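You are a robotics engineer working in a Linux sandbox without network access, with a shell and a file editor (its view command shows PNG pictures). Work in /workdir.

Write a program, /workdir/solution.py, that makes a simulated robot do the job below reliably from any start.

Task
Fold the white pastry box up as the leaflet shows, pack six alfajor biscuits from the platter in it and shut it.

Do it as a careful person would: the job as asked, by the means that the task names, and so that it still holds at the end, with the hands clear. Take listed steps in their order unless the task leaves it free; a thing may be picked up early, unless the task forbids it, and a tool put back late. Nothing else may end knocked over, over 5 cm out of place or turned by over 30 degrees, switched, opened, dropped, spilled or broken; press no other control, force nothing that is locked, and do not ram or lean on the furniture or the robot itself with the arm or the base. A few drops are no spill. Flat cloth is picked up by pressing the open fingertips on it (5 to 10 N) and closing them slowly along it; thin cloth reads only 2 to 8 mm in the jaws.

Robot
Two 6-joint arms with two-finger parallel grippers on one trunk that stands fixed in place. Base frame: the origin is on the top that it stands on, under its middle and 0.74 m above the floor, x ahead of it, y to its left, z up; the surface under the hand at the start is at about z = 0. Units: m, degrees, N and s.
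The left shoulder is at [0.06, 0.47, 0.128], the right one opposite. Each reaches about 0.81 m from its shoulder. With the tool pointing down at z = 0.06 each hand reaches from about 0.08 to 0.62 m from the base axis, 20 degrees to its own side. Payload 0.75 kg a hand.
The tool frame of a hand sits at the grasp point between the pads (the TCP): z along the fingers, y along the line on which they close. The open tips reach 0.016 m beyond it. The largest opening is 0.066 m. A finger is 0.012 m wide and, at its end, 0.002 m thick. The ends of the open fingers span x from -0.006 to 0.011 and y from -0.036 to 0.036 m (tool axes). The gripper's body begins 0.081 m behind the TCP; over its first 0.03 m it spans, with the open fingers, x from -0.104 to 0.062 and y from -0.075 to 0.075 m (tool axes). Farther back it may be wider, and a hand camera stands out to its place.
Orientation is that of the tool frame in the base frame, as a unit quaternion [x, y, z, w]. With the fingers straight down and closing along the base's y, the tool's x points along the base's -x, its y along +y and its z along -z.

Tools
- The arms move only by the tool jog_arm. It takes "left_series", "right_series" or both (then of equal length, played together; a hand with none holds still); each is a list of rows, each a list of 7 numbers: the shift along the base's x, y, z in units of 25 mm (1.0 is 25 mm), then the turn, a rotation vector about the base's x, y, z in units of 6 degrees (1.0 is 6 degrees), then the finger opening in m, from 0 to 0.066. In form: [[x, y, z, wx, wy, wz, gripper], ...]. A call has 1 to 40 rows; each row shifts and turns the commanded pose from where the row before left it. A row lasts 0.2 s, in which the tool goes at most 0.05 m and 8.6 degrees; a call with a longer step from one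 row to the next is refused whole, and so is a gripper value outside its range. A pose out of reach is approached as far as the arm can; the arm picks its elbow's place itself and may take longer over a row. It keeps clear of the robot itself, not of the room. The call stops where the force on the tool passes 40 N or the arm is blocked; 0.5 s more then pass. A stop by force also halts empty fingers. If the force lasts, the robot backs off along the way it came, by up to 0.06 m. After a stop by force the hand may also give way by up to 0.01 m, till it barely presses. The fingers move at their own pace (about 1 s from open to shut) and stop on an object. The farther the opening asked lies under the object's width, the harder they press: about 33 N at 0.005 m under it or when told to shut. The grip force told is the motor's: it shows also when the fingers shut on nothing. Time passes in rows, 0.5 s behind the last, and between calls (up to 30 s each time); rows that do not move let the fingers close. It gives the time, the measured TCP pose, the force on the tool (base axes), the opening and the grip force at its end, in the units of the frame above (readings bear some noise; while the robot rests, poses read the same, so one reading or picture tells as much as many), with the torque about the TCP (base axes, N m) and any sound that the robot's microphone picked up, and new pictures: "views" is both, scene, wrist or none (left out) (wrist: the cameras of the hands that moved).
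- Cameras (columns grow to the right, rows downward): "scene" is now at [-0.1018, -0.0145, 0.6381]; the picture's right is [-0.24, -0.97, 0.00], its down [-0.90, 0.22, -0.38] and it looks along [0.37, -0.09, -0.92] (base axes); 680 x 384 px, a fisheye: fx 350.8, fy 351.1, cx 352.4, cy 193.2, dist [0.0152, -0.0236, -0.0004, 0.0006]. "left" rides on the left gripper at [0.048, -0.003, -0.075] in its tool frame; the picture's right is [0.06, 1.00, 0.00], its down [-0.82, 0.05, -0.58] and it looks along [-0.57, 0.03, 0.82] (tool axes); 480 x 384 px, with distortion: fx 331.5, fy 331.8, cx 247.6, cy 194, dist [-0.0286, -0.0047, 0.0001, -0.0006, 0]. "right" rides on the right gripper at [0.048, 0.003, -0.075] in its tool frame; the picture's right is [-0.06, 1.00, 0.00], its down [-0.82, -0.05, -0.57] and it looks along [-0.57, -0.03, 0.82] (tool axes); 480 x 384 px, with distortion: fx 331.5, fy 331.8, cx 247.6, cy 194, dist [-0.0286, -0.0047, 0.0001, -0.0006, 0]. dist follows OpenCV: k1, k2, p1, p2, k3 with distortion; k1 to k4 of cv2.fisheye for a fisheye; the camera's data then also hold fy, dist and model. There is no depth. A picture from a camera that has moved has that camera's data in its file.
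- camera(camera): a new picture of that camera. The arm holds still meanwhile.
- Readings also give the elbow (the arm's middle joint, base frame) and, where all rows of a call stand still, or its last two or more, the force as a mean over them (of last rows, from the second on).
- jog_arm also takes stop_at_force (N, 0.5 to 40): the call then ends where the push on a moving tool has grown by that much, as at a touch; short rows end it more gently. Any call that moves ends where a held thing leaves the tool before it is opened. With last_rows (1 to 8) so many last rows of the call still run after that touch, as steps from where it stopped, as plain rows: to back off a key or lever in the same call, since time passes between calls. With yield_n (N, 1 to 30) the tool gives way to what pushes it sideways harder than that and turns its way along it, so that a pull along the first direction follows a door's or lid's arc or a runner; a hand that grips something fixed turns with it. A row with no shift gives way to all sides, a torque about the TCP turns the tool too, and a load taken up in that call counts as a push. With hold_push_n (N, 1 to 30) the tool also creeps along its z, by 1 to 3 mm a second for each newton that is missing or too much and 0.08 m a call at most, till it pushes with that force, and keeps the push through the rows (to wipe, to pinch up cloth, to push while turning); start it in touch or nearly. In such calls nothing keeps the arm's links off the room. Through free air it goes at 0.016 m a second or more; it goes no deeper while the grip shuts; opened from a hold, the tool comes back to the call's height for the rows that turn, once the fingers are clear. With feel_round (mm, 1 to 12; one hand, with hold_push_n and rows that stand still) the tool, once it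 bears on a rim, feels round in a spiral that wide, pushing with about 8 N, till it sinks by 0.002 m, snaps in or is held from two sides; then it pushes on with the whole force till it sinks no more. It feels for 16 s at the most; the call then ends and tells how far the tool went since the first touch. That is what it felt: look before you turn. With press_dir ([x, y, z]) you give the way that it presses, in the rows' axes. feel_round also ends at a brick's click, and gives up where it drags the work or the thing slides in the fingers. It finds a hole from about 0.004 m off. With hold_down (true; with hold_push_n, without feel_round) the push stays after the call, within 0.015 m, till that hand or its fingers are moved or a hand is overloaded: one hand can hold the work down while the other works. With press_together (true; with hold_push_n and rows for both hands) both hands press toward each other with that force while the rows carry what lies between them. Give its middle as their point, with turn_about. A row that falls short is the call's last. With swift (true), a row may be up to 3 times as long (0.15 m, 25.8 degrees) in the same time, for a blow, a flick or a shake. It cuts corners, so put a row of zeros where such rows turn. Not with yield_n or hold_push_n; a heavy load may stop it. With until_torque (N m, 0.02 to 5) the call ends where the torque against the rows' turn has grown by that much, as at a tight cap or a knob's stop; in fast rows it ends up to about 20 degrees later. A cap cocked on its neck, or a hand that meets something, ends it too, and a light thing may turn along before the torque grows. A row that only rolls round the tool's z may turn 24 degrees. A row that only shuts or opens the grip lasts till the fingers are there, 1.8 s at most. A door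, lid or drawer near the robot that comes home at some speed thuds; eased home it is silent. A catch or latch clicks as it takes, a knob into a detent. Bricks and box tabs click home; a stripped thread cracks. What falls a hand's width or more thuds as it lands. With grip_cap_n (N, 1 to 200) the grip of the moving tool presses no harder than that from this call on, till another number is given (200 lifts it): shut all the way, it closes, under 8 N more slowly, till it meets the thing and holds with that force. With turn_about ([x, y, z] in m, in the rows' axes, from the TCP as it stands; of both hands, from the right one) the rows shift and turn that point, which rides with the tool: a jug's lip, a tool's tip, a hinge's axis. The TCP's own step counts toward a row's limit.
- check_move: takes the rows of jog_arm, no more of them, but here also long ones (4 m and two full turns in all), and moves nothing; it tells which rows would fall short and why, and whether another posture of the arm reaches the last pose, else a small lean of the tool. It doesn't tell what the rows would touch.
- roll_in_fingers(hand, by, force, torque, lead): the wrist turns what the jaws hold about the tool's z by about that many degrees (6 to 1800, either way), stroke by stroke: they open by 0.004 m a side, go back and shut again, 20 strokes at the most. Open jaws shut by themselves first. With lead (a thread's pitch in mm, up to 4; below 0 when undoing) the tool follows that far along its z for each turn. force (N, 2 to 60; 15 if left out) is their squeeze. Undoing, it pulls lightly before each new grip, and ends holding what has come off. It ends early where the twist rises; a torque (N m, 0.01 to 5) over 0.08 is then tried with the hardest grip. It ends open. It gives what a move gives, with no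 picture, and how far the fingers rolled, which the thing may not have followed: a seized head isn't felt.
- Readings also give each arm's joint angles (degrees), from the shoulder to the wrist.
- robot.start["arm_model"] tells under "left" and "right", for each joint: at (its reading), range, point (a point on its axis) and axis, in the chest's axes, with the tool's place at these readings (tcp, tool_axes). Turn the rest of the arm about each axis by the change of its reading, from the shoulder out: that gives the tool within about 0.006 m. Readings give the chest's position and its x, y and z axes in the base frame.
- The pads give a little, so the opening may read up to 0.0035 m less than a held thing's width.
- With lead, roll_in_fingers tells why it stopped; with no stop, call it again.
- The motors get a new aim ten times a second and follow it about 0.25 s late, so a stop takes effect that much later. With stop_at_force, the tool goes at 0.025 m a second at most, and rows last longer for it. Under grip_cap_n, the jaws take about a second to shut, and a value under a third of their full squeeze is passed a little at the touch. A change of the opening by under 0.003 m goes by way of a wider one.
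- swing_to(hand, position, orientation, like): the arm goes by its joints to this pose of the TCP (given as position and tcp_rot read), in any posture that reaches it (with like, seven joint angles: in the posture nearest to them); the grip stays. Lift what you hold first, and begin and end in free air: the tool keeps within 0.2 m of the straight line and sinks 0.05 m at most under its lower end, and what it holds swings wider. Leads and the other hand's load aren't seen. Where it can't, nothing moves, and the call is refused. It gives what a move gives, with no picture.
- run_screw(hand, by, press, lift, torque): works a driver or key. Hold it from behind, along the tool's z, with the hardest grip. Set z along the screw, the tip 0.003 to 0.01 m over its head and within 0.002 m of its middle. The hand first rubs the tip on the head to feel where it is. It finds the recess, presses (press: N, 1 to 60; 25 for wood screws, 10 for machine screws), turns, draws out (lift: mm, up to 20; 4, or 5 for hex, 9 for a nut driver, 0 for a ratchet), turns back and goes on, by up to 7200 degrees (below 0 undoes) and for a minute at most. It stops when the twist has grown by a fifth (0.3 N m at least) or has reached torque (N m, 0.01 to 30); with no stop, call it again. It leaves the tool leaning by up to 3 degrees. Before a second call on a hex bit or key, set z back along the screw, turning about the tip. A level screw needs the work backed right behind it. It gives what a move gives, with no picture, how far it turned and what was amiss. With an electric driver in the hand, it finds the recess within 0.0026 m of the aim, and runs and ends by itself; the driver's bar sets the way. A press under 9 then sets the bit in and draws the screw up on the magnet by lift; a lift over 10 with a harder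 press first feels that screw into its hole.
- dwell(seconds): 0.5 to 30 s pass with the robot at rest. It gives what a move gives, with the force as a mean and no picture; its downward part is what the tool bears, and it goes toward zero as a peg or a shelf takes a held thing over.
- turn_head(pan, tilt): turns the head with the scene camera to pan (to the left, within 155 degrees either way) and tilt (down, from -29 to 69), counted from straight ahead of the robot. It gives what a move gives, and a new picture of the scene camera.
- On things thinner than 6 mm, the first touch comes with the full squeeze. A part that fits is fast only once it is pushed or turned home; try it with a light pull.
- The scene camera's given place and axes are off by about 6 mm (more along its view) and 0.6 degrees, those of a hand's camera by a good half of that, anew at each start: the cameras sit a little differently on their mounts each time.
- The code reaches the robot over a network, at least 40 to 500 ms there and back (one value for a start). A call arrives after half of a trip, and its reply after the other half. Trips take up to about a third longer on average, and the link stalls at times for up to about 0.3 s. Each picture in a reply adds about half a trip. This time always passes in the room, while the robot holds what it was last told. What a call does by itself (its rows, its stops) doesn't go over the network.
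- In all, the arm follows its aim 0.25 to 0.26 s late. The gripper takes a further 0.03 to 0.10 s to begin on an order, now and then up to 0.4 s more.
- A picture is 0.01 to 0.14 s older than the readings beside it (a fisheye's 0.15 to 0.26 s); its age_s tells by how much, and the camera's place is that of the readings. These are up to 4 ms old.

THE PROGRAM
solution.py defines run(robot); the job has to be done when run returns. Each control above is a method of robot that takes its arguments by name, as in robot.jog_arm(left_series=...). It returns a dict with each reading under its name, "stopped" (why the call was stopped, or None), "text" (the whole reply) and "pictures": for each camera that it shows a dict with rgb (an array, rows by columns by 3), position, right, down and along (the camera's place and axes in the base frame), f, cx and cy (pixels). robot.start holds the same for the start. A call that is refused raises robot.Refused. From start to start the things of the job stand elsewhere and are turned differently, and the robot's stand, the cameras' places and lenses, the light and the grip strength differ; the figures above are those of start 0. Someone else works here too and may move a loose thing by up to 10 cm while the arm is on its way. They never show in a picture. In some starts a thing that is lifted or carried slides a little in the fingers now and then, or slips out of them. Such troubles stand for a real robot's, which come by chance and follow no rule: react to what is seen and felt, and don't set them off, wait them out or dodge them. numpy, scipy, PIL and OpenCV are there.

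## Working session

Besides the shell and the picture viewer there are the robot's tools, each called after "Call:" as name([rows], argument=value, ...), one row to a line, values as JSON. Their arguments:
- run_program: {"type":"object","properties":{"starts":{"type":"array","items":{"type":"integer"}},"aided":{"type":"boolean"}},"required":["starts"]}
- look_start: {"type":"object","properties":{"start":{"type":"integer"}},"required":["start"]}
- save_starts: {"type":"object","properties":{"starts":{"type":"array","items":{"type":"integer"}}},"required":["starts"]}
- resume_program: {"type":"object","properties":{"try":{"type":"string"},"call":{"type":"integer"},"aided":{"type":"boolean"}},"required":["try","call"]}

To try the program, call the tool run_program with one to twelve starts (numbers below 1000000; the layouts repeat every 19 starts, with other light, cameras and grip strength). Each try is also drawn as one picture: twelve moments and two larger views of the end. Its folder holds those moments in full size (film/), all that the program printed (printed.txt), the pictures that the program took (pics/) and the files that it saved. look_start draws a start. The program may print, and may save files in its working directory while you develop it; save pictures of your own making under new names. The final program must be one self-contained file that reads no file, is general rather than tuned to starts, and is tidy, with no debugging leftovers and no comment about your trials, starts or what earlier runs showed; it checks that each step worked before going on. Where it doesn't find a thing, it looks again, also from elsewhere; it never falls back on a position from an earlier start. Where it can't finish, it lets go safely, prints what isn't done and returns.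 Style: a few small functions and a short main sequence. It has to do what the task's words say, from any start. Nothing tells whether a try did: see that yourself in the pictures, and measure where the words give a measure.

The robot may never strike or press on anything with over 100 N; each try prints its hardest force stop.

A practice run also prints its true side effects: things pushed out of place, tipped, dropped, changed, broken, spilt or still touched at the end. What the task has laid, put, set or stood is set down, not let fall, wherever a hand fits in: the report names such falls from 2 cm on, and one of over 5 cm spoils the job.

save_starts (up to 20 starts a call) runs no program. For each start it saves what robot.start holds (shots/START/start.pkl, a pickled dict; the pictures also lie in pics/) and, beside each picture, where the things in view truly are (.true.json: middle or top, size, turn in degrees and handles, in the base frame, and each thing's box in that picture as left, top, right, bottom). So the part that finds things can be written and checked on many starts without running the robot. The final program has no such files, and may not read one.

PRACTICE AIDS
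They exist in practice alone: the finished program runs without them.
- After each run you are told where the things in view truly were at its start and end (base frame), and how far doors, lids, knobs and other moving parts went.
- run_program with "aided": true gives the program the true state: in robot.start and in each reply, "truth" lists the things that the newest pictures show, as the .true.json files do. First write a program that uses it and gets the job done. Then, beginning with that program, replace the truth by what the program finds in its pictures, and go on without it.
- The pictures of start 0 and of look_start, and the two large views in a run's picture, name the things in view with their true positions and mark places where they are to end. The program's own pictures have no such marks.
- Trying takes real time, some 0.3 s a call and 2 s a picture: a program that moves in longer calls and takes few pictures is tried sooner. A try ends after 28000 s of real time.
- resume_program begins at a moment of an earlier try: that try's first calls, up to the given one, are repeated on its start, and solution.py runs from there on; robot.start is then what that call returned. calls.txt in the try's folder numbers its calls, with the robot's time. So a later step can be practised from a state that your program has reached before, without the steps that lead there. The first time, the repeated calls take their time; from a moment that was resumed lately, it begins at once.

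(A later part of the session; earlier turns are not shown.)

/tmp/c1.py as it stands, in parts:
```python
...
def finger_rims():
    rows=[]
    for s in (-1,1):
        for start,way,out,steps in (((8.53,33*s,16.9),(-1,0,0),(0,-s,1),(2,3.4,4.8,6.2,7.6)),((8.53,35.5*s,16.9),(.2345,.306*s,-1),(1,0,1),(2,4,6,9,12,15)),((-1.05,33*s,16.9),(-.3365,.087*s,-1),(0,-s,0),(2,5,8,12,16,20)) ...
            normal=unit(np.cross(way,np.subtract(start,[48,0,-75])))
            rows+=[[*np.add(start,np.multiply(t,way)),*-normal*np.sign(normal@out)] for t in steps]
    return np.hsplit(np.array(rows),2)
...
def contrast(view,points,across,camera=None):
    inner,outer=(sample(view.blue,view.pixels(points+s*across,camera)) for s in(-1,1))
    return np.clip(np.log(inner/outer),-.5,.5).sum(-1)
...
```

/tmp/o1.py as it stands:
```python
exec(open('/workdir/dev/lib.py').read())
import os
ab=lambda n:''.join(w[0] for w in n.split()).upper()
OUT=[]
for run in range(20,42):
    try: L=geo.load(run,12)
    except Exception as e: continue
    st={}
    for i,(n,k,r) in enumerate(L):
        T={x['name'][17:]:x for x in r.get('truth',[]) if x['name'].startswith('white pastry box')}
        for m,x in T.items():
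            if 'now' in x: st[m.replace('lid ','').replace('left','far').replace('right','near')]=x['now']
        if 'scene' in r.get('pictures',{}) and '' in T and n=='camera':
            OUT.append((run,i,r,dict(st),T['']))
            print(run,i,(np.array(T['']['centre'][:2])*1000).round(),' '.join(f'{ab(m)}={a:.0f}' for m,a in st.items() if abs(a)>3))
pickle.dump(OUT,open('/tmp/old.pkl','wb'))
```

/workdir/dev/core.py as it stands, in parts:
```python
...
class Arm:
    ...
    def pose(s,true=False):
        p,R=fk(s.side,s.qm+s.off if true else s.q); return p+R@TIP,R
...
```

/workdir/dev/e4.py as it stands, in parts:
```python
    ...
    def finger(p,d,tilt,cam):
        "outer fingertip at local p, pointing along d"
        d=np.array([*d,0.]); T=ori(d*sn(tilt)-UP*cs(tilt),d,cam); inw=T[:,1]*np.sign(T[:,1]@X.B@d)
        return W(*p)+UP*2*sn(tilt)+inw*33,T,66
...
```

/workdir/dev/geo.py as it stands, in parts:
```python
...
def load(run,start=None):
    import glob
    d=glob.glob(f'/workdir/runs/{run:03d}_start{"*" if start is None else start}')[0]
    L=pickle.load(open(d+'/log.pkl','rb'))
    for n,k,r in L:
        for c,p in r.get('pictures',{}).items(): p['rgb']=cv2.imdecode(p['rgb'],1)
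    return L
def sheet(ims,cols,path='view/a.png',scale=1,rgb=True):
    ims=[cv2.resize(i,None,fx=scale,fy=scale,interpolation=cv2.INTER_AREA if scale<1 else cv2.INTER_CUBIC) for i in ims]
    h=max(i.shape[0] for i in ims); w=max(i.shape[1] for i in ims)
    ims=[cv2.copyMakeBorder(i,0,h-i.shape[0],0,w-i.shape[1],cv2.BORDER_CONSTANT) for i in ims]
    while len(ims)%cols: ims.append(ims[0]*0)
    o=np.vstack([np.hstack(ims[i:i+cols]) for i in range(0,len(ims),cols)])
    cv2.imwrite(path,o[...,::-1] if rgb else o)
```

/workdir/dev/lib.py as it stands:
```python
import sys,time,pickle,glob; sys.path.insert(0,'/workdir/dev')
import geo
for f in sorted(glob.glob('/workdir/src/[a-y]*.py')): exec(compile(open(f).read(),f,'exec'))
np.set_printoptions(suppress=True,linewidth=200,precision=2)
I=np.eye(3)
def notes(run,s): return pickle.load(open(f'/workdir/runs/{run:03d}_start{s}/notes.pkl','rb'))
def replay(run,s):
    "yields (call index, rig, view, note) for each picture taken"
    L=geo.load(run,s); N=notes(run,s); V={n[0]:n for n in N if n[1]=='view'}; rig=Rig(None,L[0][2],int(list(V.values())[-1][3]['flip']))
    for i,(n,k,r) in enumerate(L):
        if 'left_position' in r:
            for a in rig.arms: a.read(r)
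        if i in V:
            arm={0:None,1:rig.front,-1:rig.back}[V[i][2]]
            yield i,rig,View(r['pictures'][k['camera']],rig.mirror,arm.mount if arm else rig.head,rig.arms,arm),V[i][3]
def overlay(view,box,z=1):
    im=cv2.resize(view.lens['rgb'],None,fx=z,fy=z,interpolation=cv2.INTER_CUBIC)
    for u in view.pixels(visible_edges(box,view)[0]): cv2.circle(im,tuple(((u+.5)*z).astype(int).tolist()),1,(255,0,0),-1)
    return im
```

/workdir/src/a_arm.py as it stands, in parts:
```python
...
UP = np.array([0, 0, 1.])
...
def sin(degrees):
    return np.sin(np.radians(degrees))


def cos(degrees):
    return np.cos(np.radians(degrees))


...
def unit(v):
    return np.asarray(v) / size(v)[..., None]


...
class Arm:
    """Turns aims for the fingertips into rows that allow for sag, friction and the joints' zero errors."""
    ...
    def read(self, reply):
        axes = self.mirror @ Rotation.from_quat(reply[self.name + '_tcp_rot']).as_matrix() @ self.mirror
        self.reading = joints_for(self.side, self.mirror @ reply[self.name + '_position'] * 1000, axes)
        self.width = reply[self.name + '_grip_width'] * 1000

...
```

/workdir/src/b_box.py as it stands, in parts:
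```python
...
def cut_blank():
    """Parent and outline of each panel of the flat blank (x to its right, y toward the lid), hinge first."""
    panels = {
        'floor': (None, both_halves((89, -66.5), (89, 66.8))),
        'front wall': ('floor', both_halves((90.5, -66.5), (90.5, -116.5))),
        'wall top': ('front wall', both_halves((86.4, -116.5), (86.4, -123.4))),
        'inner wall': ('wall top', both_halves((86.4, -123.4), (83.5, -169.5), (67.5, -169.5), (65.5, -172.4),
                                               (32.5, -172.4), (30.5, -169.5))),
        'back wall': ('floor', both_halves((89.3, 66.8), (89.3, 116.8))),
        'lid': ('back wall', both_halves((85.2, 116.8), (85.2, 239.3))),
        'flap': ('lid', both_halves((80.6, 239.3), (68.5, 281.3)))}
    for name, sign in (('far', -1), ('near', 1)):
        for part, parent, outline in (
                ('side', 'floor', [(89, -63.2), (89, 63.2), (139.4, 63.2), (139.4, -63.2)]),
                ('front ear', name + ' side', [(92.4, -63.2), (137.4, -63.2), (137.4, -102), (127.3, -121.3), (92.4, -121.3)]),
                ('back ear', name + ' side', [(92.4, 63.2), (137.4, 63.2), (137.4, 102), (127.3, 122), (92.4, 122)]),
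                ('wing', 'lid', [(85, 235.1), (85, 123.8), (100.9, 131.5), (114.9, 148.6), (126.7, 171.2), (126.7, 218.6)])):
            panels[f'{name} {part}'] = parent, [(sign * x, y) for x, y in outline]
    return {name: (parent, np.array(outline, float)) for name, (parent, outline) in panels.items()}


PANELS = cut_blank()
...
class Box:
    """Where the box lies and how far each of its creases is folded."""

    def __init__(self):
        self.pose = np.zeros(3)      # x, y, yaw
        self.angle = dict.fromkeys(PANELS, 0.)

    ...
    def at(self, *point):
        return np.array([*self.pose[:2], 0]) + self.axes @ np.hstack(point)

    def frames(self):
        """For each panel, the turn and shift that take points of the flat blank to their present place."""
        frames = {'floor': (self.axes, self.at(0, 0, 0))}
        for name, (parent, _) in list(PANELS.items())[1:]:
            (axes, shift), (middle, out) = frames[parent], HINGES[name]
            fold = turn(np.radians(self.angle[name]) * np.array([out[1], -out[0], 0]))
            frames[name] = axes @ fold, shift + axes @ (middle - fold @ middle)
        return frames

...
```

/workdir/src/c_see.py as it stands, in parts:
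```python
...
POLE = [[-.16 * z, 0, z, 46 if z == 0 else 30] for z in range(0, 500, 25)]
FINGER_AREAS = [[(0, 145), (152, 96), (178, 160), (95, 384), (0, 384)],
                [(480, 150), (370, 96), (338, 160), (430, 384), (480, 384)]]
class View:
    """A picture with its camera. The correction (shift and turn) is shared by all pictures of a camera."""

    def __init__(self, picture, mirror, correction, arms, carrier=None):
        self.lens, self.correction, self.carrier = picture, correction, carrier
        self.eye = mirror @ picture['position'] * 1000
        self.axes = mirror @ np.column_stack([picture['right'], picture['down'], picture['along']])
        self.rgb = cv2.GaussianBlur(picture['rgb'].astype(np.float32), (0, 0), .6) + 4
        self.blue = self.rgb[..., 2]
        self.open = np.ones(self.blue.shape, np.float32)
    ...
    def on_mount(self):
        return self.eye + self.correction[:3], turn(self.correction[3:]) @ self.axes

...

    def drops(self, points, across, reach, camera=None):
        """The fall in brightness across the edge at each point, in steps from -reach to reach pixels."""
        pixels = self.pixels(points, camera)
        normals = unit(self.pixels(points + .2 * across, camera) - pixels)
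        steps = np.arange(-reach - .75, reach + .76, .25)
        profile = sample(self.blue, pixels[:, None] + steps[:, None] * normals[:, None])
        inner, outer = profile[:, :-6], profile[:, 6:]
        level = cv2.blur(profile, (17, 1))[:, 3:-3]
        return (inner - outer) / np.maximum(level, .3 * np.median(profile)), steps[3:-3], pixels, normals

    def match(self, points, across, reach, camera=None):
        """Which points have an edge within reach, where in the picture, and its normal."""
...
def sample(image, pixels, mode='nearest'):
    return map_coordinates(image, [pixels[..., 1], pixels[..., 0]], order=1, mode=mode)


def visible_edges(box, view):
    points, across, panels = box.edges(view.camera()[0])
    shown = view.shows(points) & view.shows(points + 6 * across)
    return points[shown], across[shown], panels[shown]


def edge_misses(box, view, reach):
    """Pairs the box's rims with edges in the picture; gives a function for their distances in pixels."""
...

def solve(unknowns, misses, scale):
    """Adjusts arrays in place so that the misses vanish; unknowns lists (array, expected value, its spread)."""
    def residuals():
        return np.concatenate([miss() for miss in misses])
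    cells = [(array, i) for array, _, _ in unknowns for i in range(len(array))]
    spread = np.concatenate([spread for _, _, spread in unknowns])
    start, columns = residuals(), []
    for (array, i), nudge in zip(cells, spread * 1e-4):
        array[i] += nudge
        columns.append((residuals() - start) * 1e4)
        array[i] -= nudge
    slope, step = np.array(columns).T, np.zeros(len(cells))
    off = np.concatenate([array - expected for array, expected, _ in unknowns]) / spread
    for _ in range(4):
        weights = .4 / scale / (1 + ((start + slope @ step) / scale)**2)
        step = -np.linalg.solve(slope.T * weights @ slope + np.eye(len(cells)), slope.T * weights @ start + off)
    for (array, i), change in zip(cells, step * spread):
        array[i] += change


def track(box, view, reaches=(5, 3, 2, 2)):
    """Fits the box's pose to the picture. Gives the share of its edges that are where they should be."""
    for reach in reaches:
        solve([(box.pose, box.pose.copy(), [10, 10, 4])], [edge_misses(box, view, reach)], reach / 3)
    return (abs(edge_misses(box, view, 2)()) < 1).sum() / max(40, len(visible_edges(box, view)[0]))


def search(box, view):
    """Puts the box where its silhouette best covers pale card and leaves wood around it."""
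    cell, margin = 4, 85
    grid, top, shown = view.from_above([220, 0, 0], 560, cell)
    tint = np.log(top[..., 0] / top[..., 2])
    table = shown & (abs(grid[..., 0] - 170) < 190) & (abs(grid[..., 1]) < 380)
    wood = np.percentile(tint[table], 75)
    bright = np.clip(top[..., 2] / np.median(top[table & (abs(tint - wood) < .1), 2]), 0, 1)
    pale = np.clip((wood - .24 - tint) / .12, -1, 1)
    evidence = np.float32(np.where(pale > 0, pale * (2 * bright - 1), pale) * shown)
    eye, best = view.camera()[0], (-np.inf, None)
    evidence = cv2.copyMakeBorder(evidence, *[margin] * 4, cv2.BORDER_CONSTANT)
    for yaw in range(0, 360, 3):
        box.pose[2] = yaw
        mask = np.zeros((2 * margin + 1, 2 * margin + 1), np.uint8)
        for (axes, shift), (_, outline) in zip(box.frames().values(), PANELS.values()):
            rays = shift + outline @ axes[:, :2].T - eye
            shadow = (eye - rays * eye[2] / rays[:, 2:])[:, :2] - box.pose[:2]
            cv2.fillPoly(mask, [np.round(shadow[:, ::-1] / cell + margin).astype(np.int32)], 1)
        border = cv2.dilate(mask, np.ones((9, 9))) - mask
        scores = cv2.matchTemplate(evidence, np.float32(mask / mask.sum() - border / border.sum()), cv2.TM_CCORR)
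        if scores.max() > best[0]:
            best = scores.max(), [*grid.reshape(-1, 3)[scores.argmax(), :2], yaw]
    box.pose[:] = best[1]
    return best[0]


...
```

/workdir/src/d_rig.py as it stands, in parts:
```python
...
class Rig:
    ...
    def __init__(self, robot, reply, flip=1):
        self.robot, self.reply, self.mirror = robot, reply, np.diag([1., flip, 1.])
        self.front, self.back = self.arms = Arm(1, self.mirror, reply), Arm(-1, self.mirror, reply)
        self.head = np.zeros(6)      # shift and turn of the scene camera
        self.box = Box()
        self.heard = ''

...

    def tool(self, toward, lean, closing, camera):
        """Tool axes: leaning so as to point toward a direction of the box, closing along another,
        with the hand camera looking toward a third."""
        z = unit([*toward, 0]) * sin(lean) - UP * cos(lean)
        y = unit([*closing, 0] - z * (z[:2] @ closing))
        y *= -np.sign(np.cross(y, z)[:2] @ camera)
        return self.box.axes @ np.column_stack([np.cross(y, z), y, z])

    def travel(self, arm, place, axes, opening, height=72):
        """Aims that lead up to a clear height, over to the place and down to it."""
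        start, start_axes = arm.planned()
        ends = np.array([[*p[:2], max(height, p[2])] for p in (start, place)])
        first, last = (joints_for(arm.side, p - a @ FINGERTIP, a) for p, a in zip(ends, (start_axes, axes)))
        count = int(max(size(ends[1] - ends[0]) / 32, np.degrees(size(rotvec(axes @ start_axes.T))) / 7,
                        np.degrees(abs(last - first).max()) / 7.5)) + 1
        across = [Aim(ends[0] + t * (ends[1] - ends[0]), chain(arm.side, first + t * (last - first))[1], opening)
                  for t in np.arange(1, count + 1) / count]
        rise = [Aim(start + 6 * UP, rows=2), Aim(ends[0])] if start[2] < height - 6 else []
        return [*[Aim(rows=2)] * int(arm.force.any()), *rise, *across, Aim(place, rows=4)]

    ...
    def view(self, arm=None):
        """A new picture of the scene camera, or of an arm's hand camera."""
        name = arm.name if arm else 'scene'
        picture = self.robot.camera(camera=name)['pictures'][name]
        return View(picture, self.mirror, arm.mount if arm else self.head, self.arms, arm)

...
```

```bash
cd /workdir; python3 - <<'EOF'
import re
p='src/b_box.py'; s=open(p).read()
s=s.replace('''    def frames(self):
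''','''    def tool(self, toward, lean, closing, camera):
        """Tool axes: leaning so as to point toward a direction of the box, closing along another,
        with the hand camera looking toward a third."""
        z = unit([*toward, 0]) * sin(lean) - UP * cos(lean)
        y = unit([*closing, 0] - z * (z[:2] @ closing))
        y *= -np.sign(np.cross(y, z)[:2] @ camera)
        return self.axes @ np.column_stack([np.cross(y, z), y, z])

    def frames(self):
''')
s=s.replace('''    def __init__(self):
        self.pose = np.zeros(3)      # x, y, yaw
''','''    def __init__(self, pose):
        self.pose = np.array(pose, float)      # x, y, yaw
''')
open(p,'w').write(s)
p='src/d_rig.py'; s=open(p).read()
s=s[:s.index('    def tool(self')]+s[s.index('    def travel('):]
s=s.replace('self.box = Box()','self.box = Box([200, 0, 0])')
open(p,'w').write(s)
p='src/c_see.py'; s=open(p).read()
s=s.replace('''def solve(unknowns''','''def finger_rims():
    """Points on the outlines of the open fingers in the tool frame, and the way from each into the finger."""
    rows = []
    for s in (-1, 1):
        for start, way, out, steps in (((6.9, 33 * s, 17), (-1, 0, 0), (0, -s, 1), (2, 3.4, 4.8, 6.2, 7.6)),
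                                       ((6.9, 35.5 * s, 17), (.235, .306 * s, -1), (1, 0, 1), (2, 4, 6, 9, 12, 15)),
                                       ((-2.7, 33 * s, 17), (-.337, .087 * s, -1), (0, -s, 0), (2, 5, 8, 12, 16, 20))):
            normal = unit(np.cross(way, start - HAND_CAMERA))
            rows += [[*start + t * np.array(way), *-normal * np.sign(normal @ out)] for t in steps]
    return np.hsplit(np.array(rows), 2)


FINGER_RIMS, INTO_FINGERS = finger_rims()


def finger_misses(view, reach, weight=1):
    """As edge_misses, for the fingers in a hand camera's picture."""
    found, pixels, normals = view.match(FINGER_RIMS, INTO_FINGERS, reach, view.on_mount())
    return lambda: np.tile(((view.pixels(FINGER_RIMS[found], view.on_mount()) - pixels) * normals).sum(1), weight)


def seek(array, spread, score):
    """Adjusts an array in place by a narrowing random search for the best score(width of the search)."""
    random = np.random.default_rng(0)
    for width in (1.3, .7, .4, .2, .1):
        trials, scores = [array.copy(), *random.normal(array, spread * width, (300, len(array)))], []
        for array[:] in trials:
            scores.append(score(width))
        array[:] = trials[np.argmax(scores)]


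def solve(unknowns''')
s=s.replace('''    def drops(self''','''    def contrast(self, points, across, camera=None):
        """How much brighter it is one step before the points than one step beyond them, all told."""
        inner, outer = (sample(self.blue, self.pixels(points + s * across, camera)) for s in (-1, 1))
        return np.clip(np.log(inner / outer), -.5, .5).sum(-1)

    def drops(self''')
s=s.replace('''FINGER_AREAS =''','''HAND_CAMERA, HAND_CAMERA_AXIS = np.array([48, 0, -75.]), np.array([-.574, 0, .818])     # in the tool frame
FINGER_AREAS =''')
s=s.replace('''def search(box''','''def gauge(box, view, name, angles):
    """Sets a panel to the angle that best explains the edges in the picture, and gives that angle."""
    scores = []
    for box.angle[name] in angles:
        points, across, _ = visible_edges(box, view)
        scores.append((np.clip(view.drops(points, across, 1)[0].max(1), 0, .4) - .13).sum())
    box.angle[name] = float(angles[np.argmax(scores)])
    return box.angle[name]


def search(box''')
open(p,'w').write(s)
EOF
cat > /tmp/o2.py <<'EOF'
exec(open('/workdir/dev/lib.py').read())
ab=lambda n:''.join(w[0] for w in n.split()).upper()
O=pickle.load(open('/tmp/old.pkl','rb')); head=np.zeros(6); ims=[]
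def mk(o):
    run,i,r,st,T=o; arms=[Arm(k,I,r) for k in(1,-1)]; v=View(r['pictures']['scene'],I,head,arms); b=Box([*np.array(T['centre'][:2])*1000,180]); b.angle.update(st); return b,v
b,v=mk([o for o in O if o[0]==26][0]); p=b.pose.copy()
for reach in (10,6,4,3,2): solve([(b.pose,p,[.1,.1,3]),(head,0,[6,6,6,.01,.01,.01])],[edge_misses(b,v,reach)],reach/3)
print(b.pose,head)
for o in O:
    if (o[0],o[1]) not in ((20,36),(20,52),(21,53),(26,41),(26,58),(26,74),(26,89),(30,33),(31,27),(32,14),(32,65),(41,69)): continue
    b,v=mk(o); p=b.pose.copy()
    if o[0]>=32: b.angle.update({'front wall':90,'wall top':80,'inner wall':99})
    sh=track(b,v,(8,5,3,2,2)); out=''
    for n in PANELS:
        if n in ('floor',): continue
        t=b.angle[n]; g=gauge(b,v,n,np.arange(-45 if 'ear' in n else 0,120,3)); b.angle[n]=t
        if abs(g-t)>5: out+=f' {ab(n)} {t:.0f}->{g:.0f}'
    print(o[0],o[1],b.pose-p,round(sh,2),out)
    c=v.pixels(b.at(0,50,0)).astype(int); im=np.hstack([cv2.resize(v.lens['rgb'],None,fx=2,fy=2,interpolation=cv2.INTER_CUBIC)[2*c[1]-110:2*c[1]+110][::1,2*c[0]-150:2*c[0]+150],overlay(v,b,2)[2*c[1]-110:2*c[1]+110,2*c[0]-150:2*c[0]+150]]); ims.append(im)
geo.sheet(ims,3,scale=.9)
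EOF
python3 /tmp/o2.py
```

```text
Traceback (most recent call last):
  File "/tmp/o2.py", line 6, in <module>
    b,v=mk([o for o in O if o[0]==26][0]); p=b.pose.copy()
        ~~^^^^^^^^^^^^^^^^^^^^^^^^^^^^^^^
  File "/tmp/o2.py", line 5, in mk
    run,i,r,st,T=o; arms=[Arm(k,I,r) for k in(1,-1)]; v=View(r['pictures']['scene'],I,head,arms); b=Box([*np.array(T['centre'][:2])*1000,180]); b.angle.update(st); return b,v
                          ~~~^^^^^^^
  File "/workdir/src/a_arm.py", line 115, in __init__
    self.read(reply)
    ~~~~~~~~~^^^^^^^
  File "/workdir/src/a_arm.py", line 120, in read
    axes = self.mirror @ Rotation.from_quat(reply[self.name + '_tcp_rot']).as_matrix() @ self.mirror
                                            ~~~~~^^^^^^^^^^^^^^^^^^^^^^^^
KeyError: 'left_tcp_rot'
```

View /workdir/view/a.png

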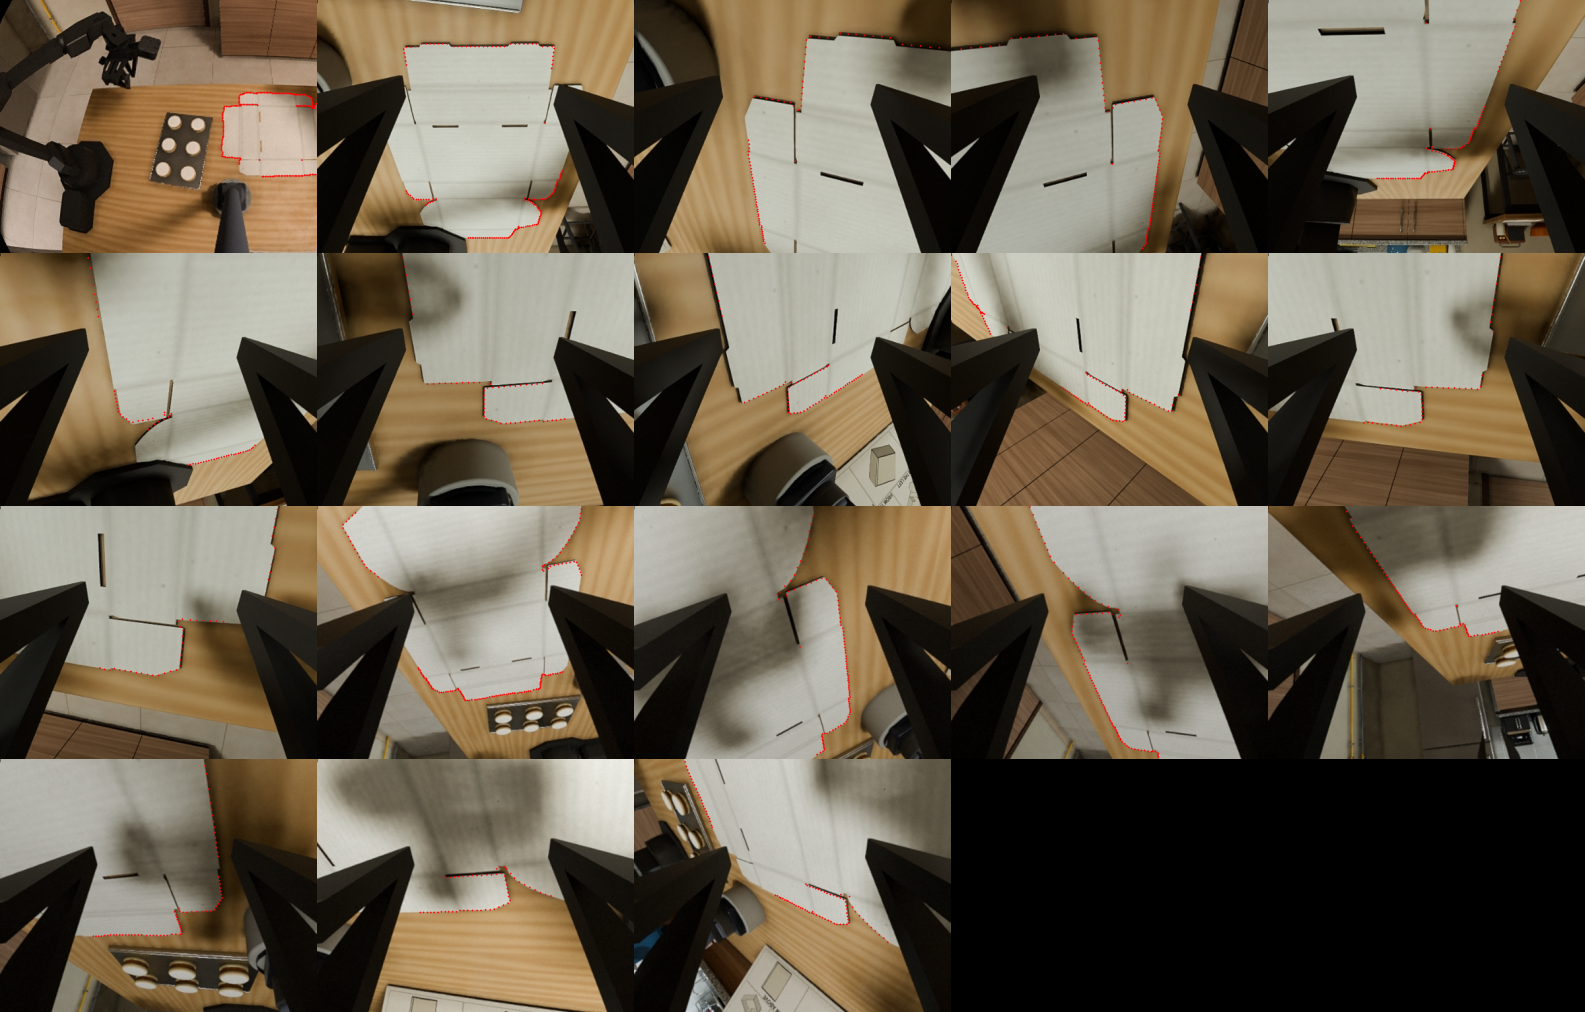

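```bash
cd /workdir; sed -i "s/        if 'scene' in r.get('pictures',{}) and '' in T and n=='camera':/        if 'left_position' in r: last=r\n        if 'scene' in r.get('pictures',{}) and '' in T and n=='camera':\n            r={**last,**r}/" /tmp/o1.py; python3 /tmp/o1.py >/dev/null; python3 /tmp/o2.py
```

```text
[ 240.   -136.    176.84] [-6.99 -0.77 -2.2   0.    0.01 -0.  ]
20 36 [-0.44 -0.23 -4.48] 0.75  F 0->6 FW 0->6 NW 0->-6
20 52 [-0.76 -0.9  -4.6 ] 0.8  F -0->6 FS 54->45 FBE -1->-9 FW 0->6 NW 0->-6
21 53 [-0.04 -0.63 -4.27] 0.73  F 0->6 FS 55->60 FBE 87->99 NS 70->63 NBE 13->111 NW 0->-6
26 41 [-0.69 -0.93 -3.67] 0.7  F 0->6 NS 84->63 NBE -33->3 NW 0->-9
26 58 [-0.22 -0.09 -3.57] 0.74  NS 81->66 NBE 89->99 NW 0->-9
26 74 [-0.07  0.05 -3.64] 0.73  F -0->6 FW 0->6 NS 77->66 NFE 87->105 NBE 89->99 NW 0->-9
26 89 [ 0.39  0.06 -1.5 ] 0.74  F 0->6 FW 0->6 NS 77->66 NFE 86->3 NW 0->-6
30 33 [-0.87  0.24 -3.5 ] 0.56  FW 52->57 WT 57->63 IW 31->39 F 0->6 FFE 90->51 NFE 90->51 NBE 89->3 NW 0->-9
31 27 [ 0.2  -0.09 -4.55] 0.6  WT 72->0 IW 107->114 F 0->6 FFE 90->84 NS 89->96 NBE 89->0 NW 0->-9
32 14 [ 0.56  0.15 -0.43] 0.74  FW 90->96 WT 80->96 IW 99->114 F -0->6 FFE 90->84 FBE 90->99 FW 0->6 NFE 90->81 NBE 89->72 NW 0->-6
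32 65 [-0.   -0.3  -0.34] 0.56  WT 80->96 IW 99->114 FFE 90->84 FBE 90->99 NFE 90->78 NBE 89->72 NW 92->66
41 69 [ 1.13 -1.67 -0.61] 0.39  WT 80->24 IW 99->114 F 85->60 FS 89->96 FFE 90->84 FBE 90->81 FW 92->48 NFE 90->81 NBE 90->78 NW 92->84
```

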